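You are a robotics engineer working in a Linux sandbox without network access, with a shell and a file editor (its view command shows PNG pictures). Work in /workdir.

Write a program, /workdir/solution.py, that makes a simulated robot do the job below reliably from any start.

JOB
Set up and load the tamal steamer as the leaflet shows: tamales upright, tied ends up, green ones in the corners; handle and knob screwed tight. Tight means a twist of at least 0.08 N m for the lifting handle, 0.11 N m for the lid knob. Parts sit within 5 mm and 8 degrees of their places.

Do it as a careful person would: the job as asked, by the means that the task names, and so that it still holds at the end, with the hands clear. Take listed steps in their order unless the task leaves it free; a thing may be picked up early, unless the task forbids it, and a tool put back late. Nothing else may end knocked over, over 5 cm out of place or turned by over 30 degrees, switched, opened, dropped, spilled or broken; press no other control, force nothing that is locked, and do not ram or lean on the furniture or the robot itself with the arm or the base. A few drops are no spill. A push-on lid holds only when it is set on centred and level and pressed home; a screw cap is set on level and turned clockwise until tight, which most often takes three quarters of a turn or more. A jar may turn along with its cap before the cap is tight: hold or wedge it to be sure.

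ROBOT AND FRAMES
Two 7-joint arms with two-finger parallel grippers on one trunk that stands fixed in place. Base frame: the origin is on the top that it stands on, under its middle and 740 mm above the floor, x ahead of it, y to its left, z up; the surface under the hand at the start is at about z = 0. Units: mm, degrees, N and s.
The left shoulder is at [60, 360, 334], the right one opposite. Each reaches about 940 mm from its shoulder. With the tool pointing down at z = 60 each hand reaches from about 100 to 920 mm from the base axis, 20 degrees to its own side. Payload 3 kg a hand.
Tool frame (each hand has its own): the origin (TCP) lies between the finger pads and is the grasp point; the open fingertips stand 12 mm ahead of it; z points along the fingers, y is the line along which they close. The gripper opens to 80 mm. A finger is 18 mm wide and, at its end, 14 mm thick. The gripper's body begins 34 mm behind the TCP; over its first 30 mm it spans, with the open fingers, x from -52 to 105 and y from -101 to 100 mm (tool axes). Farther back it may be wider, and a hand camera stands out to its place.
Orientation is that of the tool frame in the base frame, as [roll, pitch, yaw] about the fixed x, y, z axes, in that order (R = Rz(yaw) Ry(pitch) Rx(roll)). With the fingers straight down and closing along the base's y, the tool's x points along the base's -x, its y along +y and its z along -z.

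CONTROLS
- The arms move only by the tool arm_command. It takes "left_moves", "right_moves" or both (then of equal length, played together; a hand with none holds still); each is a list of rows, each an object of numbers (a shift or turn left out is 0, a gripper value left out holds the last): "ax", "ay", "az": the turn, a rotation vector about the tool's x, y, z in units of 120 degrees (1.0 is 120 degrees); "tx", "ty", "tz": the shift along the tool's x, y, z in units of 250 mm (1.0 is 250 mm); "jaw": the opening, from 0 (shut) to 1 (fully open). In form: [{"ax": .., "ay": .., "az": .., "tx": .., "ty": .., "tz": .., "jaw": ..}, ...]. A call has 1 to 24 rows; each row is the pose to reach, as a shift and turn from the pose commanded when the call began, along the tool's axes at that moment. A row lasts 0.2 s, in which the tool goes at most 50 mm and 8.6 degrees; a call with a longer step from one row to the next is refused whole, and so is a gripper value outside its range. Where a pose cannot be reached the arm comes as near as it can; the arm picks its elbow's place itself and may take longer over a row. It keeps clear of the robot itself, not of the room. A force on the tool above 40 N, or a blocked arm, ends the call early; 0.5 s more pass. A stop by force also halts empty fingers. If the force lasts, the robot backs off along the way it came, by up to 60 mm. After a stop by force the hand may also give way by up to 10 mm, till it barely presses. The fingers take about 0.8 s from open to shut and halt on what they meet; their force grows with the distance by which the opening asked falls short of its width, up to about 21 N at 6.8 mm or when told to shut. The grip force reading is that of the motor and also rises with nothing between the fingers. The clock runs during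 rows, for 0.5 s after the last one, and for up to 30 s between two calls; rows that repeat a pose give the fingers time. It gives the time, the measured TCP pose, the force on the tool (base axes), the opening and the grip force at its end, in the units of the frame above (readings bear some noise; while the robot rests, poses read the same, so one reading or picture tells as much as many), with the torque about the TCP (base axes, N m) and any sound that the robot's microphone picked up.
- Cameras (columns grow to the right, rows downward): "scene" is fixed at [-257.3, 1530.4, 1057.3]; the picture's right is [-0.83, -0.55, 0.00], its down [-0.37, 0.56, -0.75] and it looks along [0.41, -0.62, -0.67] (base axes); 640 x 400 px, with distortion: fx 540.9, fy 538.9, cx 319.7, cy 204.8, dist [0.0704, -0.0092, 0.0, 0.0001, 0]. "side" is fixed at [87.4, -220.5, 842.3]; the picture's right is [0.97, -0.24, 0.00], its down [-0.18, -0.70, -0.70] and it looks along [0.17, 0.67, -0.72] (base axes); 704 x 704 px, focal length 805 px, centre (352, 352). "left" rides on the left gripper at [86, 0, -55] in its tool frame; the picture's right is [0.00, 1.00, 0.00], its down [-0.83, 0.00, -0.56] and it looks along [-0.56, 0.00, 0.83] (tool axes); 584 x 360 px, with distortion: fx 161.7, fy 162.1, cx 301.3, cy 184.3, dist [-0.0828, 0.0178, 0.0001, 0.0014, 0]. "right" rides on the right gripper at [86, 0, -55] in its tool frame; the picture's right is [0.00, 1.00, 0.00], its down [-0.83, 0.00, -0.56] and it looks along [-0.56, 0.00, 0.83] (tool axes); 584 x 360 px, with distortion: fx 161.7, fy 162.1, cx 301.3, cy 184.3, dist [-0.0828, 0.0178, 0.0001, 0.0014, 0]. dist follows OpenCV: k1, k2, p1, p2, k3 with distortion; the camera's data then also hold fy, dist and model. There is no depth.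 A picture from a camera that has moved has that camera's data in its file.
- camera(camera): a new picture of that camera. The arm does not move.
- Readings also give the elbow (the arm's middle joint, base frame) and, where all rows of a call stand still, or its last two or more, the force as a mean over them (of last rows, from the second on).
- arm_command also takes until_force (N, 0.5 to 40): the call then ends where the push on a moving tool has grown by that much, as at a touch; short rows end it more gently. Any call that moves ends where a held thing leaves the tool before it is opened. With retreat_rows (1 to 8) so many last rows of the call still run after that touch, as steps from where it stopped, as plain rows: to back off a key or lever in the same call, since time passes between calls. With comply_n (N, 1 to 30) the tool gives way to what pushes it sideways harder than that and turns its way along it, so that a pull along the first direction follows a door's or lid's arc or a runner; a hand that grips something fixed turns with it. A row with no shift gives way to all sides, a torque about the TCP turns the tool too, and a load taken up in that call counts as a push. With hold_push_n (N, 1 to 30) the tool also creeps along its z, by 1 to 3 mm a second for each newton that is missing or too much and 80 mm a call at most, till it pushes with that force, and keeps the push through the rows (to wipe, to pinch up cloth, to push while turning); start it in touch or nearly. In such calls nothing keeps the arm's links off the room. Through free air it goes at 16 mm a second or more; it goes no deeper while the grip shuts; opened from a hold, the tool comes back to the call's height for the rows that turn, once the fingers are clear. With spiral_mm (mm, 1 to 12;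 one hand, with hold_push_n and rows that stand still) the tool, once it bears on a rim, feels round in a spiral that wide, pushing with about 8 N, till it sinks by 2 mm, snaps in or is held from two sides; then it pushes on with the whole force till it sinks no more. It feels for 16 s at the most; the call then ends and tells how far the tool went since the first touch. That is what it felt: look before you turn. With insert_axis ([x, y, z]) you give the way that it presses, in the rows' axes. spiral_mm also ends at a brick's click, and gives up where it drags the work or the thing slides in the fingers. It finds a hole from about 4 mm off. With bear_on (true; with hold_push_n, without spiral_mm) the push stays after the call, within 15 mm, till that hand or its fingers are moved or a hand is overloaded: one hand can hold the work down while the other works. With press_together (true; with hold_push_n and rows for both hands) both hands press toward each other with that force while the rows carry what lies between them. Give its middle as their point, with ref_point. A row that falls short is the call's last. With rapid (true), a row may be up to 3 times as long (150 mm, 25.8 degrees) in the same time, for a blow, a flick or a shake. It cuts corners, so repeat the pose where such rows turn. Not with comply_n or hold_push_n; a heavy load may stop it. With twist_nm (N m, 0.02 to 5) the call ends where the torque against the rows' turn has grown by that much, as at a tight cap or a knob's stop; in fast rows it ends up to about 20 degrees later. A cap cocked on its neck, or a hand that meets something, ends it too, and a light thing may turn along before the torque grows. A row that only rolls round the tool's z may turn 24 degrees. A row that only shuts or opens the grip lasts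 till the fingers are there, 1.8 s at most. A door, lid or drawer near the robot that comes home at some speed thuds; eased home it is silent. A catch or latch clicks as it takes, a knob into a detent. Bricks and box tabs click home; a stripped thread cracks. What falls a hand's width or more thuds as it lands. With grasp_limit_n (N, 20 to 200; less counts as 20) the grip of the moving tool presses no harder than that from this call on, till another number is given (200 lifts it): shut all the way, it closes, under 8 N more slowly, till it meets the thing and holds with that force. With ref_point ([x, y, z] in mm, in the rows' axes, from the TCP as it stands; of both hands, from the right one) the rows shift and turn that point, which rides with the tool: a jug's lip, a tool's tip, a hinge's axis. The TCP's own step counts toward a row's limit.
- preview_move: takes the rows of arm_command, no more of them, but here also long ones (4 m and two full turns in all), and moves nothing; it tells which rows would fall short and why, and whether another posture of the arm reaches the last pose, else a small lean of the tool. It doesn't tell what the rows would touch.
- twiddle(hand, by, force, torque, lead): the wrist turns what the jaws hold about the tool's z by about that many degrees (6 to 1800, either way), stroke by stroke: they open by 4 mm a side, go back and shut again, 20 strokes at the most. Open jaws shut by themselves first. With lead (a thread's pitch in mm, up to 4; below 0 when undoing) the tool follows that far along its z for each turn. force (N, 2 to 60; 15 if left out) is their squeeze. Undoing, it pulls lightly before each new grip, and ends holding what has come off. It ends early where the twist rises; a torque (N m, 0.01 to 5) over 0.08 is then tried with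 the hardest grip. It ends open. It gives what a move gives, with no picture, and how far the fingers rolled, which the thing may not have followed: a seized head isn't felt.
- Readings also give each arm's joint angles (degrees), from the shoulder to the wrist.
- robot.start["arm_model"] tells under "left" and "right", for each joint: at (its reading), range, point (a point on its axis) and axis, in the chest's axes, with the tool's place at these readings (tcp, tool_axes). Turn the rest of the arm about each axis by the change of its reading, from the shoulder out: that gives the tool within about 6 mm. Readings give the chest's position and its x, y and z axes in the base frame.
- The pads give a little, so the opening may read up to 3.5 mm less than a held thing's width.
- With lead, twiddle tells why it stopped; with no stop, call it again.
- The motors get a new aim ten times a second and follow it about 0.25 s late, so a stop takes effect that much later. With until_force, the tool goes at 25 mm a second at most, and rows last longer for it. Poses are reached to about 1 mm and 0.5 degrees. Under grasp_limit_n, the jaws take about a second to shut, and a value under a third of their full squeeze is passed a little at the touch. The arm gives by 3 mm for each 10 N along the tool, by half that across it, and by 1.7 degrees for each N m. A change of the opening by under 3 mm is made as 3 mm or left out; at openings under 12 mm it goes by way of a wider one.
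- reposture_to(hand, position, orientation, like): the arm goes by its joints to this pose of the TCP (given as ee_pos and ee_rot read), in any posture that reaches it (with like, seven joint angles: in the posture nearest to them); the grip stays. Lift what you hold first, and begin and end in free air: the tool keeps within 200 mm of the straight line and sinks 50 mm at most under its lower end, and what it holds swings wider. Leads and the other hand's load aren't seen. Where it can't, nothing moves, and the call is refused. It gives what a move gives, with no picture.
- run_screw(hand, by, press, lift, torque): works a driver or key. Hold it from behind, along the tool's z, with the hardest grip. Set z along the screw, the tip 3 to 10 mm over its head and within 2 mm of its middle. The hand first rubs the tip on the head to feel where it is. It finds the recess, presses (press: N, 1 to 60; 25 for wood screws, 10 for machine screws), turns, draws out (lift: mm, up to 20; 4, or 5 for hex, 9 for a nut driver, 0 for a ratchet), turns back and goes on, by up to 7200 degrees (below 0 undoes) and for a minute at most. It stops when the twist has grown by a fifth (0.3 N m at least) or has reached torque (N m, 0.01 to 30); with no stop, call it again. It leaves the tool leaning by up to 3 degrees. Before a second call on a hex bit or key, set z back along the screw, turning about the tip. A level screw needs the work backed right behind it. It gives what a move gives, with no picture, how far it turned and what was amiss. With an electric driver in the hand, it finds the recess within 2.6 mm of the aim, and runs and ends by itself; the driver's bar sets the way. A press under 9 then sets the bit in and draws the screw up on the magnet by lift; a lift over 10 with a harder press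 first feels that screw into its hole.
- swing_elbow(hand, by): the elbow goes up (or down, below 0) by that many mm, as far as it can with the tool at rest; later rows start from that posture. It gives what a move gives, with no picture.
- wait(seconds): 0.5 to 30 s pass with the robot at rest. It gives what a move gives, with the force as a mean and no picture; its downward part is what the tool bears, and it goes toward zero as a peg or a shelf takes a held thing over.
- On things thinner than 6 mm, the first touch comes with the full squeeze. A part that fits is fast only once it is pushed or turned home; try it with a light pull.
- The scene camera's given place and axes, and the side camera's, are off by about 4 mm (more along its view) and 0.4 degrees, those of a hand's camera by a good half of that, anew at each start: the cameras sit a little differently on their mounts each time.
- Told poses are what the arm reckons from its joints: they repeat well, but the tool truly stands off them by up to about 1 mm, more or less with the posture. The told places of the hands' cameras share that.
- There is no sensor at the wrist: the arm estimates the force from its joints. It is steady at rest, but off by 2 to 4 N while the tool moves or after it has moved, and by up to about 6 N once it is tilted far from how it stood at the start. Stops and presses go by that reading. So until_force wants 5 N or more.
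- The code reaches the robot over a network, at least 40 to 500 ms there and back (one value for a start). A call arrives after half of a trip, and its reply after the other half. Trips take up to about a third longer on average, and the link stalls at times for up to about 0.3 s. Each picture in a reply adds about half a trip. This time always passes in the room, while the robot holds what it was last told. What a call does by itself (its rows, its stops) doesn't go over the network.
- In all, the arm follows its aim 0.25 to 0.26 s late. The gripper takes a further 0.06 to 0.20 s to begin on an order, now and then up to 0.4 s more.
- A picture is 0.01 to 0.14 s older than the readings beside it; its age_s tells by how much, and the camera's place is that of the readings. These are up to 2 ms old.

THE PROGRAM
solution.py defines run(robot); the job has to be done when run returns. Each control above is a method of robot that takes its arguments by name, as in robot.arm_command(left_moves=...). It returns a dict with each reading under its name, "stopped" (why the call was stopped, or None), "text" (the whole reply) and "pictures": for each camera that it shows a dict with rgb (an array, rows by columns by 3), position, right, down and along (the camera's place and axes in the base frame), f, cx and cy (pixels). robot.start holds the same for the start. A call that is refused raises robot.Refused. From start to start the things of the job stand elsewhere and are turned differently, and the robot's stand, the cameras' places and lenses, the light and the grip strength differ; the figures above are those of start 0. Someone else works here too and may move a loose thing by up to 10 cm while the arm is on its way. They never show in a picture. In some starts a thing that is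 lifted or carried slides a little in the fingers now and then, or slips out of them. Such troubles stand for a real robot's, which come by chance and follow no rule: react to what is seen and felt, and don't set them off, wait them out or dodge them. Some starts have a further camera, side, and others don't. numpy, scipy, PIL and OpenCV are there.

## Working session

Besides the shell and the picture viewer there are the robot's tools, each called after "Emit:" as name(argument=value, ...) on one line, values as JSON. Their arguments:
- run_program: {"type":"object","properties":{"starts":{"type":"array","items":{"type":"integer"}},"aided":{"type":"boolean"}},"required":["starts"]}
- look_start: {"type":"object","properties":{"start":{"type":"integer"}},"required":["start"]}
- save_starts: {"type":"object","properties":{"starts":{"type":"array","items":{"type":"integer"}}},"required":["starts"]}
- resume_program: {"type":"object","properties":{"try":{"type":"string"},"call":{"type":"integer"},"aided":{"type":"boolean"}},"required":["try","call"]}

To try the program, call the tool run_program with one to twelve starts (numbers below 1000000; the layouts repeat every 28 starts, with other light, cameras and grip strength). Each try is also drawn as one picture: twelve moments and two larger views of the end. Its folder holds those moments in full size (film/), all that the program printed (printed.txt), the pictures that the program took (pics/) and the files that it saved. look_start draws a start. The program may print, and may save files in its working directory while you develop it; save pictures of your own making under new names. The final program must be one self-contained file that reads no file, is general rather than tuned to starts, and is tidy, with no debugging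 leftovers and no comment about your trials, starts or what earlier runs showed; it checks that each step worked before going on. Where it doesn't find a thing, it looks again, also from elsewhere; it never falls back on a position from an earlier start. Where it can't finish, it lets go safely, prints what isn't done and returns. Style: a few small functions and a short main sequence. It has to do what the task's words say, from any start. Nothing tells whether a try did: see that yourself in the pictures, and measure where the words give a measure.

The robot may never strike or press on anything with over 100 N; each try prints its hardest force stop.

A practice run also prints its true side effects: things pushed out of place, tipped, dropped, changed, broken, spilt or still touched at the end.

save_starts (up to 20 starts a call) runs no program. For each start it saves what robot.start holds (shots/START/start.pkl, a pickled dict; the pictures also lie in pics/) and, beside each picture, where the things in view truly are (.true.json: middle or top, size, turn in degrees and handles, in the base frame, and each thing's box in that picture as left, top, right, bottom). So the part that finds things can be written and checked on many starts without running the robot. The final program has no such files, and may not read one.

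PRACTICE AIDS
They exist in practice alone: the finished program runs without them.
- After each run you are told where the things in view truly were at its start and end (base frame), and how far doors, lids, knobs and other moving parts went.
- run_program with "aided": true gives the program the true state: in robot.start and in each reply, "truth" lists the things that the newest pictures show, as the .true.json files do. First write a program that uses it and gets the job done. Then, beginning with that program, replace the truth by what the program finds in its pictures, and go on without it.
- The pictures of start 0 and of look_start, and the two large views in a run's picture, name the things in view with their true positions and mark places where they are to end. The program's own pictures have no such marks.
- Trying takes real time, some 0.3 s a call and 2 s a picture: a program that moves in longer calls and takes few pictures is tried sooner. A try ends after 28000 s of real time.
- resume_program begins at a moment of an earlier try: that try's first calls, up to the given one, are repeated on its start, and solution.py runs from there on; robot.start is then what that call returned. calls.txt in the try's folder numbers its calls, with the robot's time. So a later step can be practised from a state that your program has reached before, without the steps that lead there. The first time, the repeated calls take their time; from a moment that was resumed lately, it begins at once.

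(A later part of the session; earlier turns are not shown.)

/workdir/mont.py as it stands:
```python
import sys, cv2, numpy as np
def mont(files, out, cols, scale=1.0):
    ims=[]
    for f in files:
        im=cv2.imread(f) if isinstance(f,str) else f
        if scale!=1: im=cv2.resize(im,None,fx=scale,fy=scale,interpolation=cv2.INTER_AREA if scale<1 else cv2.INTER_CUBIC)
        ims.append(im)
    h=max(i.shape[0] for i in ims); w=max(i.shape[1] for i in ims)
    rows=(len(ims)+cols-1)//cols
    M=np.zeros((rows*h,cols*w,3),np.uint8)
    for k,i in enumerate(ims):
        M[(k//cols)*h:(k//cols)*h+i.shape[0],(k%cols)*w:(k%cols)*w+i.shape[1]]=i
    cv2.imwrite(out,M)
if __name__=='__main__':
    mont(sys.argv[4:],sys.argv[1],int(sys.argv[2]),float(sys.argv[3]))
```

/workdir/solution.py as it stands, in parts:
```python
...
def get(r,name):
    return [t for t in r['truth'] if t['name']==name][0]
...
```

```bash
cd /workdir && head -12 runs/020_start0/printed.txt | cut -c1-260; F=$(ls runs/020_start0/pics/*_left.png | head -7); python3 mont.py v/a.png 2 1 $F $(ls runs/020_start0/pics/*_left.png | tail -1)
```

```text
[]
grip t 39.8 cmd [153. 650.  24.] pos [153.1, 649.3, 24.4] [180.0, 0.0, 180.0] F [0.9, 0.4, 1.5] T [-0.31, 0.31, 0.05] w 32.6 20.7 
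STOP stopped in row 8 (left hand): the force on the tool changed by as much as was asked; the c
on t 53.1 cmd [359.2 551.7 182.4] pos [359.2, 551.7, 182.4] [-179.9, 0.0, -40.3] F [1.7, -1.0, 0.8] T [-0.01, 0.27, -0.17] w 32.3 21.2 
   TRUE domed steamer lid [359.0, 552.0, 124.0] -107.0 0 [90.0, 158.0]
182.4/0.04 182.4/-0.20 182.4/-0.14 182.3/-0.03 182.3/-0.18 182.0/-0.10
   TRUE tamal steamer pot [358.0, 552.0, 49.0] -101.0 0 [0.0, 98.0]
   TRUE domed steamer lid [359.0, 552.0, 124.0] -107.0 0 [90.0, 158.0]
172.8/-0.11 170.4/-0.20 170.4/-0.29 170.4/0.07 170.3/-0.10 170.2/-0.03
   TRUE tamal steamer pot [358.0, 552.0, 49.0] -101.0 0 [0.0, 98.0]
   TRUE domed steamer lid [359.0, 552.0, 124.0] -107.0 0 [90.0, 158.0]
167.6/-0.12 166.3/-0.09 164.7/-0.13 163.7/-0.07 163.7/-0.15 163.7/-0.16
```

View /workdir/v/a.png

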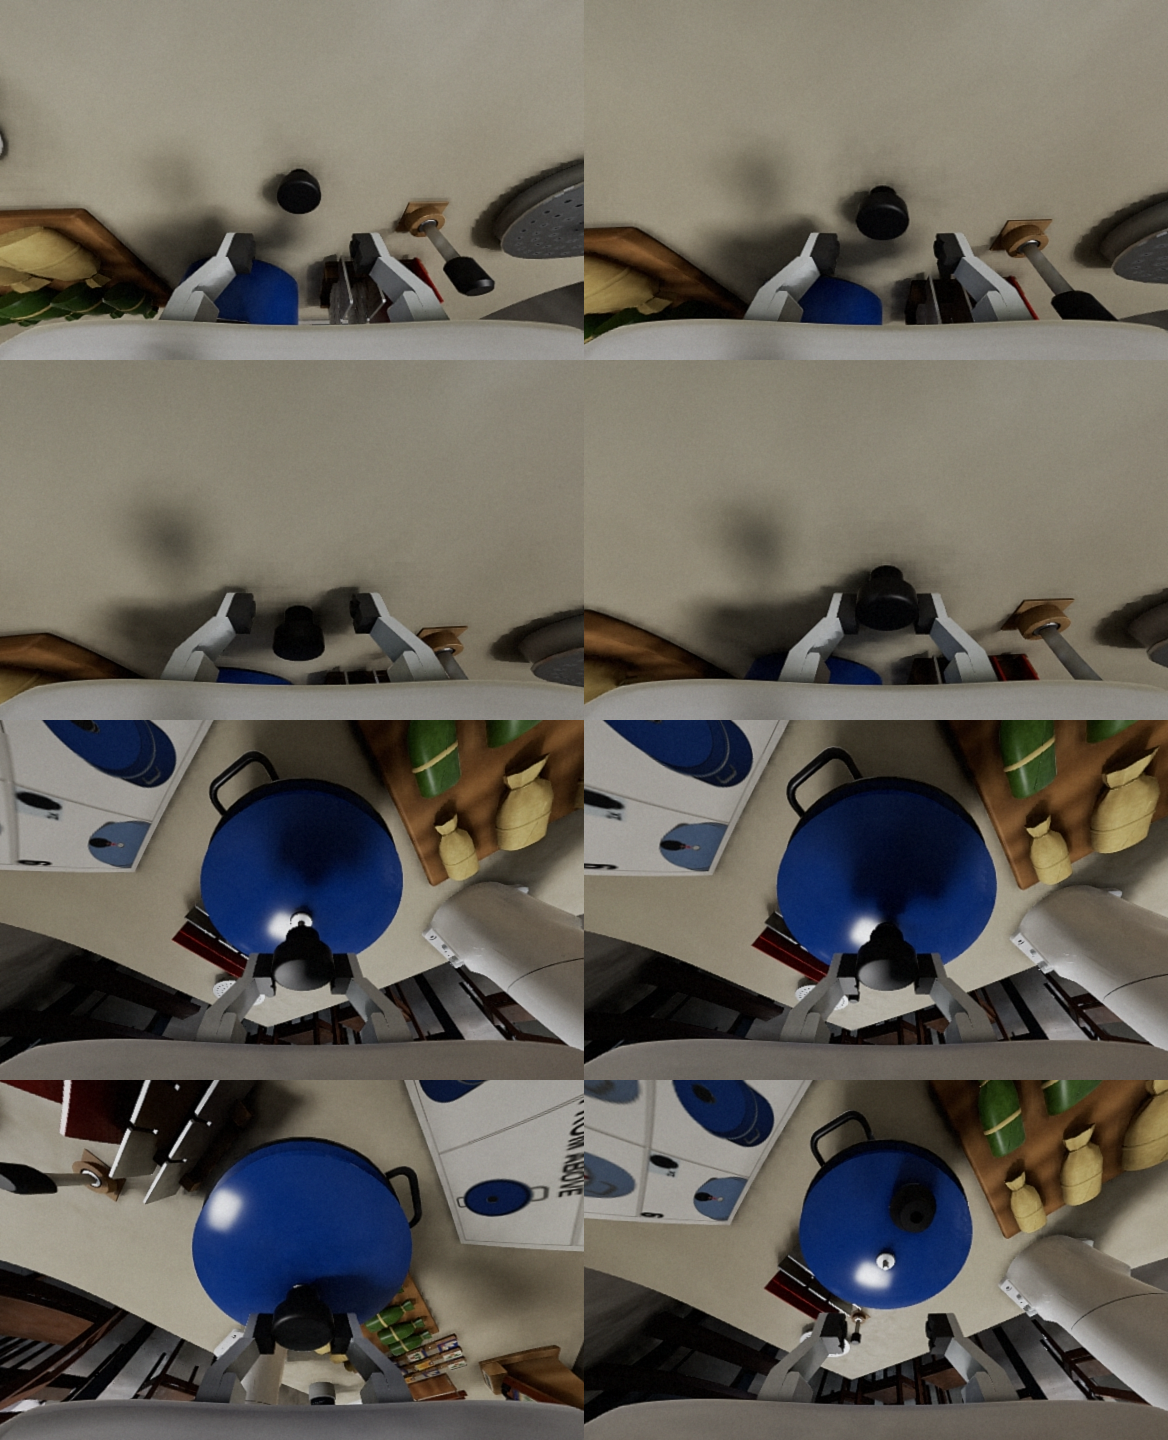

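Emit:
save_starts(starts=[28,29,30,31,32,33,34,35,36,37,38,39])

```text
shots/28: start.pkl, pics/000_scene.true.json, pics/000_right.true.json, pics/000_left.true.json, pics/000_side.true.json
shots/29: start.pkl, pics/000_scene.true.json, pics/000_right.true.json, pics/000_left.true.json, pics/000_side.true.json
shots/30: start.pkl, pics/000_scene.true.json, pics/000_right.true.json, pics/000_left.true.json, pics/000_side.true.json
shots/31: start.pkl, pics/000_scene.true.json, pics/000_right.true.json, pics/000_left.true.json, pics/000_side.true.json
shots/32: start.pkl, pics/000_scene.true.json, pics/000_right.true.json, pics/000_left.true.json, pics/000_side.true.json
shots/33: start.pkl, pics/000_scene.true.json, pics/000_right.true.json, pics/000_left.true.json, pics/000_side.true.json
shots/34: start.pkl, pics/000_scene.true.json, pics/000_right.true.json, pics/000_left.true.json, pics/000_side.true.json
shots/35: start.pkl, pics/000_scene.true.json, pics/000_right.true.json, pics/000_left.true.json, pics/000_side.true.json
shots/36: start.pkl, pics/000_scene.true.json, pics/000_right.true.json, pics/000_left.true.json, pics/000_side.true.json
shots/37: start.pkl, pics/000_scene.true.json, pics/000_right.true.json, pics/000_left.true.json, pics/000_side.true.json
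shots/38: start.pkl, pics/000_scene.true.json, pics/000_right.true.json, pics/000_left.true.json, pics/000_side.true.json
shots/39: start.pkl, pics/000_scene.true.json, pics/000_right.true.json, pics/000_left.true.json, pics/000_side.true.json
```

```bash
cd /workdir && python3 mont.py v/a.png 5 0.45 $(for s in $(seq 0 39); do ls shots/$s/pics/*_left.png; done); for s in $(seq 28 39); do ls shots/$s/pics | grep -c side.png; done | tr '\n' ' '
```

```text
1 1 1 1 1 1 1 1 1 1 1 1 
```

View /workdir/v/a.png

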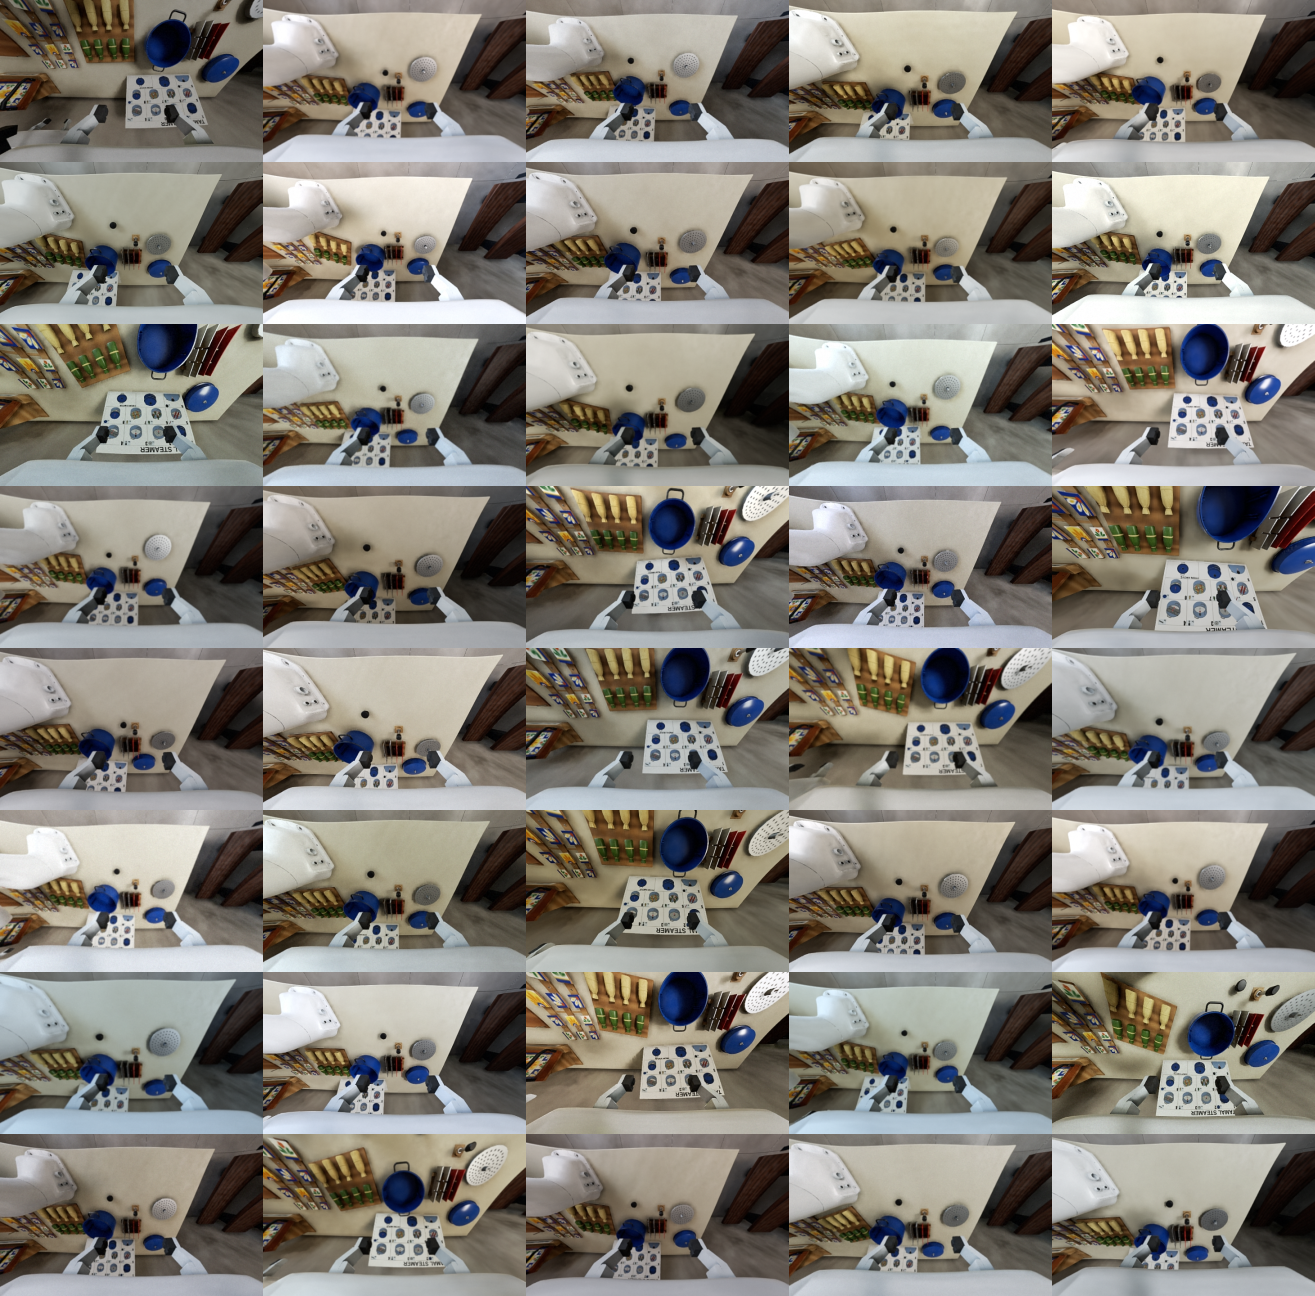

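```bash
cd /workdir && mkdir -p src && cat > src/arm.py <<'E'
import cv2
import numpy as np
from scipy.optimize import least_squares
from scipy.spatial.transform import Rotation

UP = np.array([0.0, 0.0, 1.0])
CAMERA_MOUNT = np.array([86.0, 0.0, -55.0])
OVERHEAD = 34.0


class Trouble(Exception):
    pass


def turn(axis, degrees):
    return Rotation.from_euler(axis, degrees, degrees=True).as_matrix()


def heading(yaw):
    return np.array([np.cos(np.radians(yaw)), np.sin(np.radians(yaw)), 0.0])


def at(point, z):
    return np.array([point[0], point[1], z], float)


def tool_axes(yaw, lean):
    return turn("z", yaw) @ turn("y", lean) @ np.diag([-1.0, 1.0, -1.0])


class Arm:
    def __init__(self, robot, side):
        self.robot, self.side, self.yaw = robot, side, 0.0
        self.reply = robot.start
        self.adopt(1.0)

    def read(self, name):
        return self.reply[f"{self.side}_{name}"]

    def measured(self):
        return np.array(self.read("ee_pos"), float), turn("xyz", self.read("ee_rot"))

    def adopt(self, share):
        pos, rot = self.measured()
        if share < 1:
            gap = Rotation.from_matrix(self.rot.T @ rot).as_rotvec()
            self.pos = self.pos + share * (pos - self.pos)
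            self.rot = self.rot @ Rotation.from_rotvec(share * gap).as_matrix()
            return
        self.pos, self.rot, self.goal = pos, rot, pos
        yaw = np.degrees(np.arctan2(-rot[0, 1], rot[1, 1]))
        self.yaw += (yaw - self.yaw + 180) % 360 - 180
        self.lean = np.degrees(np.arctan2(rot[2, 0], -rot[2, 2]))

    def row(self, pos, rot):
        shift = self.rot.T @ (pos - self.pos) / 250
        twist = Rotation.from_matrix(self.rot.T @ rot).as_rotvec(degrees=True) / 120
        return dict(zip(("tx", "ty", "tz", "ax", "ay", "az"), map(float, [*shift, *twist])))

    def send(self, rows, **options):
        self.reply = self.robot.arm_command(**{f"{self.side}_moves": rows}, **options)
        return self.reply["stopped"]

    def move(self, pos=None, yaw=None, lean=None, jaw=None, step=40, **options):
        here = np.r_[self.goal, self.yaw, self.lean]
        there = np.r_[self.goal if pos is None else pos, self.yaw if yaw is None else yaw, self.lean if lean is None else lean]
        way = there - here
        count = max(1, int(np.ceil(max(np.linalg.norm(way[:3]) / step, np.hypot(*way[3:]) / 7.5))))
        path = [here + way * (k + 1) / count for k in range(count)]
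        for first in range(0, count, 22):
            part = path[first:first + 22]
            rows = [self.row(p[:3], tool_axes(*p[3:])) for p in part]
            if jaw is not None:
                rows[0]["jaw"] = jaw / 80
            stopped = self.send(rows, **options)
            self.goal = self.pos = part[-1][:3]
            self.yaw, self.lean = part[-1][3:]
            self.rot = tool_axes(self.yaw, self.lean)
            pos, rot = self.measured()
            if stopped:
                self.adopt(1.0)
                return stopped
            if np.linalg.norm(pos - self.pos) > 5 or np.trace(rot.T @ self.rot) < 2.997:
                print(self.reply['text'][-700:])
                self.adopt(1.0)
                raise Trouble("the arm fell short of a pose")
            self.adopt(0.3)
        return None

    def jaws(self, opening):
        return self.send([{"jaw": opening / 80}])
E
cat src/arm.py > solution.py; cat >> solution.py <<'E'
import pickle
LOG=[]
def snap(a,tag):
    r=a.robot.camera(camera='left');c=r['pictures']['left']
    LOG.append(dict(tag=tag,pic=c,truth=r.get('truth'),pos=a.read('ee_pos'),rot=a.read('ee_rot'),q=a.read('joint angles'),width=a.read('gripper_width')))
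    pickle.dump(LOG,open('log.pkl','wb'));return r
def over(a,xy,h,yaw):
    a.move(at(xy,h)-tool_axes(yaw,OVERHEAD)@CAMERA_MOUNT,yaw,OVERHEAD,jaw=80)
def N(r,n): return sorted([t for t in r['truth'] if n in t['name']],key=lambda t:t['centre'][1])
def ground(c,uv,z):
    K=np.array([[c['f'],0,c['cx']],[0,c['fy'],c['cy']],[0,0,1.]])
    n=cv2.undistortPoints(np.array(uv,float).reshape(-1,1,2),K,np.array(c['dist'],float)).reshape(-1,2)
    d=np.c_[n,np.ones(len(n))]@np.array([c['right'],c['down'],c['along']]);p=np.array(c['position'])
    return p+d*((z-p[2])/d[:,2])[:,None]
def run(robot):
    a=Arm(robot,'left');b=Arm(robot,'right')
    b.move(at(b.goal,380));b.move([420,-360,380])
    a.move(at(a.goal,330));a.move([380,600,330])
    over(a,(330,330),360,0);rA=snap(a,'A')
    over(a,(330,800),400,-90);rB=snap(a,'B')
    rack=N(rB,'rack')[0]['centre'];lid=N(rB,'lid')[-1]['centre'];pot=N(rA,'pot')[0]['centre']
    a.move(at(rack,200),0,0);snap(a,'rack_high')
    over(a,rack,215,0);snap(a,'rack_over')
    a.move(at(rack,110),-90,0);snap(a,'rack-90');a.move(None,90);snap(a,'rack90');a.move(at(rack,100),0);snap(a,'rack0')
    a.move(at(rack,170));a.move([200,700,170]);r=snap(a,'small')
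    c=r['pictures']['left'];g=np.array(c['rgb']).max(2);m=(g<0.3*np.median(g)).astype(np.uint8);m[225:]=0
    n,l,st,ce=cv2.connectedComponentsWithStats(m);P=ground(c,ce,24)
    ok=[k for k in range(1,n) if 80<P[k,0]<230 and 560<P[k,1]<760 and 250<st[k,4]<1200]
    h=N(rB,'handle')[0]['centre'];a.move(at(h,115),jaw=50);snap(a,'handle');a.move(at(h,170))
    if ok:
        K=P[ok[0]];a.move(at(K,170));a.move(at(K,100));snap(a,'knob100');a.move(at(K,65));snap(a,'knob');a.move(at(K,170))
    D=N(rB,'divider')
    over(a,(340,D[1]['centre'][1]+17),250,0);snap(a,'stand')
    for d in (D[0],D[3]):
        a.move([304,d['centre'][1],150],0,0,jaw=20);snap(a,'div')
    a.move([304,D[3]['centre'][1],100]);snap(a,'divlow');a.move(at(a.goal,200))
    a.move(at(lid,200),jaw=60);a.move(at(lid,120));snap(a,'lid');a.move(at(lid,220))
    a.move(at(pot,220),jaw=80);a.move(at(pot,175),90);snap(a,'pot90');a.move(None,0);snap(a,'pot0');a.move(None,-90);snap(a,'pot-90');a.move(at(pot,250),0)
    over(a,(330,270),270,0);r=snap(a,'board')
    for t in (N(r,'banana')[0],N(r,'corn')[2]):
        w=t['yaw']+90;g=at(np.array(t['centre'])+41*heading(w),31);a.move(g+[45,0,110],w,40,jaw=40);a.move(g+[30,0,60]);snap(a,'tamal');a.move(g+[45,0,140])
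E
```

```text
(no output)
```

Emit:
run_program(starts=[0,6,9,12,16,19,22,30], aided=true)

```text
start 0: the program ran to its end; ended at 97 s after 62 calls; force stops 0; side effects: none; picture: runs/022_start0/film.png
truly, at the start (base frame, mm): tamal steamer pot middle [358.0, 552.0, 49.0], turned -101.0 degrees; steaming rack middle [178.0, 944.0, 25.0], turned -111.0 degrees; silver divider middle [340.0, 734.0, 33.0], turned 0.0 degrees; red divider middle [340.0, 802.0, 33.0], turned 0.0 degrees; silver divider middle [340.0, 700.0, 33.0], turned 0.0 degrees; red divider middle [340.0, 768.0, 33.0], turned 0.0 degrees; banana-leaf tamal middle [378.0, 365.0, 28.0], turned -93.0 degrees; banana-leaf tamal middle [379.0, 300.0, 28.0], turned -88.0 degrees; banana-leaf tamal middle [380.0, 227.0, 28.0], turned -91.0 degrees; banana-leaf tamal middle [380.0, 161.0, 28.0], turned -86.0 degrees; corn-husk tamal middle [243.0, 369.0, 28.0], turned -87.0 degrees; corn-husk tamal middle [244.0, 295.0, 28.0], turned -92.0 degrees; corn-husk tamal middle [245.0, 228.0, 28.0], turned -89.0 degrees; corn-husk tamal middle [245.0, 153.0, 28.0], turned -94.0 degrees; domed steamer lid middle [491.0, 951.0, 34.0], turned -107.0 degrees; lifting handle middle [195.0, 780.0, 39.0], turned -90.0 degrees
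truly, at the end (base frame, mm): tamal steamer pot middle [358.0, 552.0, 49.0], turned -101.0 degrees; steaming rack middle [178.0, 944.0, 25.0], turned -111.0 degrees; silver divider middle [340.0, 734.0, 33.0], turned 0.0 degrees; red divider middle [340.0, 802.0, 33.0], turned 0.0 degrees; silver divider middle [340.0, 700.0, 33.0], turned 0.0 degrees; red divider middle [340.0, 768.0, 33.0], turned 0.0 degrees; banana-leaf tamal middle [378.0, 365.0, 28.0], turned -93.0 degrees; banana-leaf tamal middle [379.0, 300.0, 28.0], turned -88.0 degrees; banana-leaf tamal middle [380.0, 227.0, 28.0], turned -91.0 degrees; banana-leaf tamal middle [380.0, 161.0, 28.0], turned -86.0 degrees; corn-husk tamal middle [243.0, 369.0, 28.0], turned -87.0 degrees; corn-husk tamal middle [244.0, 295.0, 28.0], turned -92.0 degrees; corn-husk tamal middle [245.0, 228.0, 28.0], turned -89.0 degrees; corn-husk tamal middle [245.0, 153.0, 28.0], turned -94.0 degrees; domed steamer lid middle [491.0, 951.0, 34.0], turned -107.0 degrees; lifting handle middle [195.0, 780.0, 39.0], turned -90.0 degrees

start 6: the program ran to its end; ended at 112 s after 62 calls; force stops 0; side effects: none; picture: runs/022_start6/film.png
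truly, at the start (base frame, mm): tamal steamer pot middle [354.0, 587.0, 49.0], turned -90.0 degrees; steaming rack middle [268.0, 967.0, 25.0], turned -70.0 degrees; silver divider middle [340.0, 734.0, 33.0], turned 0.0 degrees; red divider middle [340.0, 802.0, 33.0], turned 0.0 degrees; silver divider middle [340.0, 700.0, 33.0], turned 0.0 degrees; red divider middle [340.0, 768.0, 33.0], turned 0.0 degrees; banana-leaf tamal middle [411.0, 335.0, 28.0], turned -115.0 degrees; banana-leaf tamal middle [386.0, 274.0, 28.0], turned -110.0 degrees; banana-leaf tamal middle [359.0, 207.0, 28.0], turned -113.0 degrees; banana-leaf tamal middle [334.0, 146.0, 28.0], turned -108.0 degrees; corn-husk tamal middle [288.0, 391.0, 28.0], turned -109.0 degrees; corn-husk tamal middle [260.0, 322.0, 28.0], turned -114.0 degrees; corn-husk tamal middle [234.0, 259.0, 28.0], turned -111.0 degrees; corn-husk tamal middle [206.0, 191.0, 28.0], turned -116.0 degrees; domed steamer lid middle [490.0, 952.0, 34.0], turned -97.0 degrees; lifting handle middle [195.0, 780.0, 39.0], turned -90.0 degrees
truly, at the end (base frame, mm): tamal steamer pot middle [354.0, 587.0, 49.0], turned -90.0 degrees; steaming rack middle [268.0, 967.0, 25.0], turned -70.0 degrees; silver divider middle [340.0, 734.0, 33.0], turned 0.0 degrees; red divider middle [340.0, 802.0, 33.0], turned 0.0 degrees; silver divider middle [340.0, 700.0, 33.0], turned 0.0 degrees; red divider middle [340.0, 768.0, 33.0], turned 0.0 degrees; banana-leaf tamal middle [411.0, 335.0, 28.0], turned -115.0 degrees; banana-leaf tamal middle [386.0, 274.0, 28.0], turned -110.0 degrees; banana-leaf tamal middle [359.0, 207.0, 28.0], turned -113.0 degrees; banana-leaf tamal middle [334.0, 146.0, 28.0], turned -108.0 degrees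; corn-husk tamal middle [288.0, 391.0, 28.0], turned -109.0 degrees; corn-husk tamal middle [260.0, 322.0, 28.0], turned -114.0 degrees; corn-husk tamal middle [234.0, 259.0, 28.0], turned -111.0 degrees; corn-husk tamal middle [206.0, 191.0, 28.0], turned -116.0 degrees; domed steamer lid middle [490.0, 952.0, 34.0], turned -97.0 degrees; lifting handle middle [195.0, 780.0, 39.0], turned -90.0 degrees

start 9: the program crashed; ended at 55 s after 41 calls; force stops 0; side effects: none; picture: runs/022_start9/film.png
truly, at the start (base frame, mm): tamal steamer pot middle [369.0, 575.0, 49.0], turned -92.0 degrees; steaming rack middle [238.0, 915.0, 25.0], turned -103.0 degrees; silver divider middle [340.0, 734.0, 33.0], turned 0.0 degrees; red divider middle [340.0, 802.0, 33.0], turned 0.0 degrees; silver divider middle [340.0, 700.0, 33.0], turned 0.0 degrees; red divider middle [340.0, 768.0, 33.0], turned 0.0 degrees; banana-leaf tamal middle [361.0, 372.0, 28.0], turned -103.0 degrees; banana-leaf tamal middle [350.0, 307.0, 28.0], turned -98.0 degrees; banana-leaf tamal middle [338.0, 236.0, 28.0], turned -101.0 degrees; banana-leaf tamal middle [327.0, 171.0, 28.0], turned -96.0 degrees; corn-husk tamal middle [229.0, 400.0, 28.0], turned -97.0 degrees; corn-husk tamal middle [216.0, 326.0, 28.0], turned -102.0 degrees; corn-husk tamal middle [205.0, 260.0, 28.0], turned -99.0 degrees; corn-husk tamal middle [193.0, 187.0, 28.0], turned -104.0 degrees; domed steamer lid middle [473.0, 976.0, 34.0], turned -92.0 degrees; lifting handle middle [195.0, 780.0, 39.0], turned -90.0 degrees
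truly, at the end (base frame, mm): tamal steamer pot middle [369.0, 575.0, 49.0], turned -92.0 degrees; steaming rack middle [238.0, 915.0, 25.0], turned -103.0 degrees; silver divider middle [340.0, 734.0, 33.0], turned 0.0 degrees; red divider middle [340.0, 802.0, 33.0], turned 0.0 degrees; silver divider middle [340.0, 700.0, 33.0], turned 0.0 degrees; red divider middle [340.0, 768.0, 33.0], turned 0.0 degrees; banana-leaf tamal middle [361.0, 372.0, 28.0], turned -103.0 degrees; banana-leaf tamal middle [350.0, 307.0, 28.0], turned -98.0 degrees; banana-leaf tamal middle [338.0, 236.0, 28.0], turned -101.0 degrees; banana-leaf tamal middle [327.0, 171.0, 28.0], turned -96.0 degrees; corn-husk tamal middle [229.0, 400.0, 28.0], turned -97.0 degrees; corn-husk tamal middle [216.0, 326.0, 28.0], turned -102.0 degrees; corn-husk tamal middle [205.0, 260.0, 28.0], turned -99.0 degrees; corn-husk tamal middle [193.0, 187.0, 28.0], turned -104.0 degrees; domed steamer lid middle [473.0, 976.0, 34.0], turned -92.0 degrees; lifting handle middle [195.0, 780.0, 39.0], turned -90.0 degrees
.0
left_joint angles: [-163.9, -62.9, 91.8, 121.2, 67.1, 75.0, -101.5]
left_elbow: [353.9, 361.1, 476.0]
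left hand out of reach, approached as far as the arm can: row 2 (row 2: joint 1 at its end (1 is at the shoulder); short by 26.0 mm and 0.0 degrees)
right_ee_pos: [421.0, -359.4, 380.2]
right_ee_rot: [180.0, 0.0, -179.9]
right_force: [-0.8, 0.8, 0.4]
right_torque: [0.02, -0.19, 0.07]
right_gripper_width: 80.0
right_grip_force: 0.1
right_joint angles: [13.9, -36.3, -11.8, 145.1, -7.4, 70.8, 6.8]
right_elbow: [-54.0, -406.0, 636.0]
left joints allow a turn about the tool's z of: [100.0, -220.0]
chest position: [0.1, 0.1, 334.0]
chest axes: [[1.0, 0.0, 0.0], [0.0, 1.0, 0.0], [0.0, 0.0, 1.0]]
Traceback (most recent call last):
  File "solution.py", line 128, in run
    a.move(at(lid,200),jaw=60);a.move(at(lid,120));snap(a,'lid');a.move(at(lid,220))
    ~~~~~~^^^^^^^^^^^^^^^^^^^^
  File "solution.py", line 86, in move
    raise Trouble("the arm fell short of a pose")
<run_path>.Trouble: the arm fell short of a pose

start 12: the program crashed; ended at 63 s after 41 calls; force stops 0; side effects: none; picture: runs/022_start12/film.png
truly, at the start (base frame, mm): tamal steamer pot middle [363.0, 572.0, 49.0], turned -90.0 degrees; steaming rack middle [182.0, 941.0, 25.0], turned -95.0 degrees; silver divider middle [340.0, 734.0, 33.0], turned 0.0 degrees; red divider middle [340.0, 802.0, 33.0], turned 0.0 degrees; silver divider middle [340.0, 700.0, 33.0], turned 0.0 degrees; red divider middle [340.0, 768.0, 33.0], turned 0.0 degrees; banana-leaf tamal middle [422.0, 348.0, 28.0], turned -109.0 degrees; banana-leaf tamal middle [404.0, 284.0, 28.0], turned -104.0 degrees; banana-leaf tamal middle [384.0, 215.0, 28.0], turned -107.0 degrees; banana-leaf tamal middle [365.0, 152.0, 28.0], turned -102.0 degrees; corn-husk tamal middle [293.0, 390.0, 28.0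], turned -103.0 degrees; corn-husk tamal middle [273.0, 319.0, 28.0], turned -108.0 degrees; corn-husk tamal middle [254.0, 254.0, 28.0], turned -105.0 degrees; corn-husk tamal middle [234.0, 182.0, 28.0], turned -110.0 degrees; domed steamer lid middle [578.0, 900.0, 34.0], turned -120.0 degrees; lifting handle middle [195.0, 780.0, 39.0], turned -90.0 degrees
truly, at the end (base frame, mm): tamal steamer pot middle [363.0, 572.0, 49.0], turned -90.0 degrees; steaming rack middle [182.0, 941.0, 25.0], turned -95.0 degrees; silver divider middle [340.0, 734.0, 33.0], turned 0.0 degrees; red divider middle [340.0, 802.0, 33.0], turned 0.0 degrees; silver divider middle [340.0, 700.0, 33.0], turned 0.0 degrees; red divider middle [340.0, 768.0, 33.0], turned 0.0 degrees; banana-leaf tamal middle [422.0, 348.0, 28.0], turned -109.0 degrees; banana-leaf tamal middle [404.0, 284.0, 28.0], turned -104.0 degrees; banana-leaf tamal middle [384.0, 215.0, 28.0], turned -107.0 degrees; banana-leaf tamal middle [365.0, 152.0, 28.0], turned -102.0 degrees; corn-husk tamal middle [293.0, 390.0, 28.0], turned -103.0 degrees; corn-husk tamal middle [273.0, 319.0, 28.0], turned -108.0 degrees; corn-husk tamal middle [254.0, 254.0, 28.0], turned -105.0 degrees; corn-husk tamal middle [234.0, 182.0, 28.0], turned -110.0 degrees; domed steamer lid middle [578.0, 900.0, 34.0], turned -120.0 degrees; lifting handle middle [195.0, 780.0, 39.0], turned -90.0 degrees
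ft_joint angles: [-163.7, -70.5, 90.6, 114.5, 72.3, 81.4, -96.9]
left_elbow: [369.1, 355.0, 437.9]
left hand out of reach, approached as far as the arm can: row 3 (row 3: joint 1 at its end (1 is at the shoulder); short by 17.0 mm and 0.0 degrees)
right_ee_pos: [419.4, -359.7, 380.1]
right_ee_rot: [180.0, 0.0, 179.9]
right_force: [2.7, 1.9, 1.1]
right_torque: [-0.18, 0.37, 0.14]
right_gripper_width: 80.0
right_grip_force: 0.1
right_joint angles: [17.8, -37.1, -15.1, 145.2, -9.6, 71.2, 8.9]
right_elbow: [-54.9, -419.0, 633.8]
left joints allow a turn about the tool's z of: [110.0, -210.0]
chest position: [0.1, -0.1, 334.0]
chest axes: [[1.0, -0.0001, 0.0], [0.0001, 1.0, 0.0], [0.0, 0.0, 1.0]]
Traceback (most recent call last):
  File "solution.py", line 128, in run
    a.move(at(lid,200),jaw=60);a.move(at(lid,120));snap(a,'lid');a.move(at(lid,220))
    ~~~~~~^^^^^^^^^^^^^^^^^^^^
  File "solution.py", line 86, in move
    raise Trouble("the arm fell short of a pose")
<run_path>.Trouble: the arm fell short of a pose

start 16: the program crashed; ended at 51 s after 41 calls; force stops 0; side effects: none; picture: runs/022_start16/film.png
truly, at the start (base frame, mm): tamal steamer pot middle [341.0, 548.0, 49.0], turned -85.0 degrees; steaming rack middle [209.0, 956.0, 25.0], turned -89.0 degrees; silver divider middle [340.0, 734.0, 33.0], turned 0.0 degrees; red divider middle [340.0, 802.0, 33.0], turned 0.0 degrees; silver divider middle [340.0, 700.0, 33.0], turned 0.0 degrees; red divider middle [340.0, 768.0, 33.0], turned 0.0 degrees; banana-leaf tamal middle [355.0, 368.0, 28.0], turned -81.0 degrees; banana-leaf tamal middle [368.0, 304.0, 28.0], turned -76.0 degrees; banana-leaf tamal middle [384.0, 233.0, 28.0], turned -79.0 degrees; banana-leaf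 tamal middle [397.0, 169.0, 28.0], turned -74.0 degrees; corn-husk tamal middle [222.0, 345.0, 28.0], turned -75.0 degrees; corn-husk tamal middle [237.0, 272.0, 28.0], turned -80.0 degrees; corn-husk tamal middle [251.0, 206.0, 28.0], turned -77.0 degrees; corn-husk tamal middle [267.0, 133.0, 28.0], turned -82.0 degrees; domed steamer lid middle [494.0, 956.0, 34.0], turned -108.0 degrees; lifting handle middle [195.0, 780.0, 39.0], turned -90.0 degrees
truly, at the end (base frame, mm): tamal steamer pot middle [341.0, 548.0, 49.0], turned -85.0 degrees; steaming rack middle [209.0, 956.0, 25.0], turned -89.0 degrees; silver divider middle [340.0, 734.0, 33.0], turned 0.0 degrees; red divider middle [340.0, 802.0, 33.0], turned 0.0 degrees; silver divider middle [340.0, 700.0, 33.0], turned 0.0 degrees; red divider middle [340.0, 768.0, 33.0], turned 0.0 degrees; banana-leaf tamal middle [355.0, 368.0, 28.0], turned -81.0 degrees; banana-leaf tamal middle [368.0, 304.0, 28.0], turned -76.0 degrees; banana-leaf tamal middle [384.0, 233.0, 28.0], turned -79.0 degrees; banana-leaf tamal middle [397.0, 169.0, 28.0], turned -74.0 degrees; corn-husk tamal middle [222.0, 345.0, 28.0], turned -75.0 degrees; corn-husk tamal middle [237.0, 272.0, 28.0], turned -80.0 degrees; corn-husk tamal middle [251.0, 206.0, 28.0], turned -77.0 degrees; corn-husk tamal middle [267.0, 133.0, 28.0], turned -82.0 degrees; domed steamer lid middle [494.0, 956.0, 34.0], turned -108.0 degrees; lifting handle middle [195.0, 780.0, 39.0], turned -90.0 degrees
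.1
left_joint angles: [-164.0, -66.1, 90.8, 119.9, 69.4, 77.8, -101.4]
left_elbow: [360.9, 359.1, 460.9]
left hand out of reach, approached as far as the arm can: row 2 (row 2: joint 1 at its end (1 is at the shoulder); short by 19.0 mm and 0.0 degrees)
right_ee_pos: [419.6, -359.5, 380.0]
right_ee_rot: [-180.0, 0.0, 180.0]
right_force: [-0.7, 0.0, -1.3]
right_torque: [0.07, 0.06, 0.09]
right_gripper_width: 80.0
right_grip_force: 0.1
right_joint angles: [16.6, -37.0, -14.0, 145.3, -8.8, 71.0, 8.2]
right_elbow: [-55.1, -415.0, 635.0]
left joints allow a turn about the tool's z of: [100.0, -220.0]
chest position: [0.1, 0.1, 334.1]
chest axes: [[1.0, 0.0, 0.0], [0.0, 1.0, 0.0], [0.0, 0.0, 1.0]]
Traceback (most recent call last):
  File "solution.py", line 128, in run
    a.move(at(lid,200),jaw=60);a.move(at(lid,120));snap(a,'lid');a.move(at(lid,220))
    ~~~~~~^^^^^^^^^^^^^^^^^^^^
  File "solution.py", line 86, in move
    raise Trouble("the arm fell short of a pose")
<run_path>.Trouble: the arm fell short of a pose

start 19: the program ran to its end; ended at 92 s after 62 calls; force stops 0; side effects: none; picture: runs/022_start19/film.png
truly, at the start (base frame, mm): tamal steamer pot middle [298.0, 583.0, 49.0], turned -85.0 degrees; steaming rack middle [265.0, 979.0, 25.0], turned -94.0 degrees; silver divider middle [340.0, 784.0, 33.0], turned 0.0 degrees; red divider middle [340.0, 852.0, 33.0], turned 0.0 degrees; silver divider middle [340.0, 750.0, 33.0], turned 0.0 degrees; red divider middle [340.0, 818.0, 33.0], turned 0.0 degrees; banana-leaf tamal middle [400.0, 381.0, 28.0], turned -97.0 degrees; banana-leaf tamal middle [396.0, 315.0, 28.0], turned -92.0 degrees; banana-leaf tamal middle [391.0, 243.0, 28.0], turned -95.0 degrees; banana-leaf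 tamal middle [387.0, 177.0, 28.0], turned -90.0 degrees; corn-husk tamal middle [265.0, 395.0, 28.0], turned -91.0 degrees; corn-husk tamal middle [261.0, 320.0, 28.0], turned -96.0 degrees; corn-husk tamal middle [257.0, 253.0, 28.0], turned -93.0 degrees; corn-husk tamal middle [252.0, 179.0, 28.0], turned -98.0 degrees; domed steamer lid middle [478.0, 1006.0, 34.0], turned -101.0 degrees; lifting handle middle [195.0, 830.0, 39.0], turned -90.0 degrees
truly, at the end (base frame, mm): tamal steamer pot middle [298.0, 583.0, 49.0], turned -85.0 degrees; steaming rack middle [307.0, 1048.0, 25.0], turned -94.0 degrees; silver divider middle [340.0, 784.0, 33.0], turned 0.0 degrees; red divider middle [340.0, 852.0, 33.0], turned 0.0 degrees; silver divider middle [340.0, 750.0, 33.0], turned 0.0 degrees; red divider middle [340.0, 818.0, 33.0], turned 0.0 degrees; banana-leaf tamal middle [400.0, 381.0, 28.0], turned -97.0 degrees; banana-leaf tamal middle [396.0, 315.0, 28.0], turned -92.0 degrees; banana-leaf tamal middle [391.0, 243.0, 28.0], turned -95.0 degrees; banana-leaf tamal middle [387.0, 177.0, 28.0], turned -90.0 degrees; corn-husk tamal middle [265.0, 395.0, 28.0], turned -91.0 degrees; corn-husk tamal middle [261.0, 320.0, 28.0], turned -96.0 degrees; corn-husk tamal middle [257.0, 253.0, 28.0], turned -93.0 degrees; corn-husk tamal middle [252.0, 179.0, 28.0], turned -98.0 degrees; domed steamer lid middle [478.0, 1006.0, 34.0], turned -101.0 degrees; lifting handle middle [195.0, 830.0, 39.0], turned -90.0 degrees

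start 22: the program ran to its end; ended at 86 s after 62 calls; force stops 0; side effects: none; picture: runs/022_start22/film.png
truly, at the start (base frame, mm): tamal steamer pot middle [286.0, 547.0, 49.0], turned -91.0 degrees; steaming rack middle [195.0, 912.0, 25.0], turned -90.0 degrees; silver divider middle [340.0, 734.0, 33.0], turned 0.0 degrees; red divider middle [340.0, 802.0, 33.0], turned 0.0 degrees; silver divider middle [340.0, 700.0, 33.0], turned 0.0 degrees; red divider middle [340.0, 768.0, 33.0], turned 0.0 degrees; banana-leaf tamal middle [370.0, 386.0, 28.0], turned -92.0 degrees; banana-leaf tamal middle [371.0, 320.0, 28.0], turned -87.0 degrees; banana-leaf tamal middle [372.0, 248.0, 28.0], turned -90.0 degrees; banana-leaf tamal middle [373.0, 182.0, 28.0], turned -85.0 degrees; corn-husk tamal middle [235.0, 389.0, 28.0], turned -86.0 degrees; corn-husk tamal middle [236.0, 315.0, 28.0], turned -91.0 degrees; corn-husk tamal middle [237.0, 248.0, 28.0], turned -88.0 degrees; corn-husk tamal middle [238.0, 173.0, 28.0], turned -93.0 degrees; domed steamer lid middle [453.0, 963.0, 34.0], turned -84.0 degrees; lifting handle middle [195.0, 780.0, 39.0], turned -90.0 degrees
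truly, at the end (base frame, mm): tamal steamer pot middle [286.0, 547.0, 49.0], turned -91.0 degrees; steaming rack middle [195.0, 912.0, 25.0], turned -90.0 degrees; silver divider middle [340.0, 734.0, 33.0], turned 0.0 degrees; red divider middle [340.0, 802.0, 33.0], turned 0.0 degrees; silver divider middle [340.0, 700.0, 33.0], turned 0.0 degrees; red divider middle [340.0, 768.0, 33.0], turned 0.0 degrees; banana-leaf tamal middle [370.0, 386.0, 28.0], turned -92.0 degrees; banana-leaf tamal middle [371.0, 320.0, 28.0], turned -87.0 degrees; banana-leaf tamal middle [372.0, 248.0, 28.0], turned -90.0 degrees; banana-leaf tamal middle [373.0, 182.0, 28.0], turned -85.0 degrees; corn-husk tamal middle [235.0, 389.0, 28.0], turned -86.0 degrees; corn-husk tamal middle [236.0, 315.0, 28.0], turned -91.0 degrees; corn-husk tamal middle [237.0, 248.0, 28.0], turned -88.0 degrees; corn-husk tamal middle [238.0, 173.0, 28.0], turned -93.0 degrees; domed steamer lid middle [453.0, 963.0, 34.0], turned -84.0 degrees; lifting handle middle [195.0, 780.0, 39.0], turned -90.0 degrees

start 30: the program crashed; ended at 54 s after 27 calls; force stops 0; side effects: none; picture: runs/022_start30/film.png
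truly, at the start (base frame, mm): tamal steamer pot middle [303.0, 570.0, 49.0], turned -94.0 degrees; steaming rack middle [141.0, 923.0, 25.0], turned -125.0 degrees; silver divider middle [340.0, 734.0, 33.0], turned 0.0 degrees; red divider middle [340.0, 802.0, 33.0], turned 0.0 degrees; silver divider middle [340.0, 700.0, 33.0], turned 0.0 degrees; red divider middle [340.0, 768.0, 33.0], turned 0.0 degrees; banana-leaf tamal middle [368.0, 403.0, 28.0], turned -90.0 degrees; banana-leaf tamal middle [372.0, 337.0, 28.0], turned -85.0 degrees; banana-leaf tamal middle [375.0, 265.0, 28.0], turned -88.0 degrees; banana-leaf tamal middle [378.0, 199.0, 28.0], turned -83.0 degrees; corn-husk tamal middle [233.0, 401.0, 28.0], turned -84.0 degrees; corn-husk tamal middle [237.0, 327.0, 28.0], turned -89.0 degrees; corn-husk tamal middle [240.0, 260.0, 28.0], turned -86.0 degrees; corn-husk tamal middle [244.0, 185.0, 28.0], turned -91.0 degrees; domed steamer lid middle [530.0, 940.0, 34.0], turned -71.0 degrees; lifting handle middle [195.0, 780.0, 39.0], turned -90.0 degrees
truly, at the end (base frame, mm): tamal steamer pot middle [303.0, 570.0, 49.0], turned -94.0 degrees; steaming rack middle [141.0, 923.0, 25.0], turned -125.0 degrees; silver divider middle [340.0, 734.0, 33.0], turned 0.0 degrees; red divider middle [340.0, 802.0, 33.0], turned 0.0 degrees; silver divider middle [340.0, 700.0, 33.0], turned 0.0 degrees; red divider middle [340.0, 768.0, 33.0], turned 0.0 degrees; banana-leaf tamal middle [368.0, 403.0, 28.0], turned -90.0 degrees; banana-leaf tamal middle [372.0, 337.0, 28.0], turned -85.0 degrees; banana-leaf tamal middle [375.0, 265.0, 28.0], turned -88.0 degrees; banana-leaf tamal middle [378.0, 199.0, 28.0], turned -83.0 degrees; corn-husk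 tamal middle [233.0, 401.0, 28.0], turned -84.0 degrees; corn-husk tamal middle [237.0, 327.0, 28.0], turned -89.0 degrees; corn-husk tamal middle [240.0, 260.0, 28.0], turned -86.0 degrees; corn-husk tamal middle [244.0, 185.0, 28.0], turned -91.0 degrees; domed steamer lid middle [530.0, 940.0, 34.0], turned -71.0 degrees; lifting handle middle [195.0, 780.0, 39.0], turned -90.0 degrees
eft_joint angles: [-137.6, -98.7, 83.4, 173.5, 84.2, 99.7, -130.9]
left_elbow: [347.0, 209.2, 296.0]
left hand out of reach, approached as far as the arm can: row 1 (row 1: joint 2, 4 at its end (1 is at the shoulder); short by 24.0 mm and 0.0 degrees)
right_ee_pos: [420.6, -359.4, 380.5]
right_ee_rot: [180.0, 0.0, 179.9]
right_force: [-0.7, 1.3, 1.0]
right_torque: [-0.19, -0.08, -0.03]
right_gripper_width: 79.9
right_grip_force: 0.0
right_joint angles: [13.7, -36.4, -11.6, 145.1, -7.2, 70.8, 6.8]
right_elbow: [-54.9, -405.0, 636.0]
left joints allow a turn about the tool's z of: [70.0, -250.0]
chest position: [0.1, -0.1, 334.0]
chest axes: [[1.0, 0.0, 0.0], [0.0, 1.0, 0.0], [0.0, 0.0, 1.0]]
Traceback (most recent call last):
  File "solution.py", line 122, in run
    K=P[ok[0]];a.move(at(K,170));a.move(at(K,100));snap(a,'knob100');a.move(at(K,65));snap(a,'knob');a.move(at(K,170))
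                                 ~~~~~~^^^^^^^^^^^
  File "solution.py", line 86, in move
    raise Trouble("the arm fell short of a pose")
<run_path>.Trouble: the arm fell short of a pose
```

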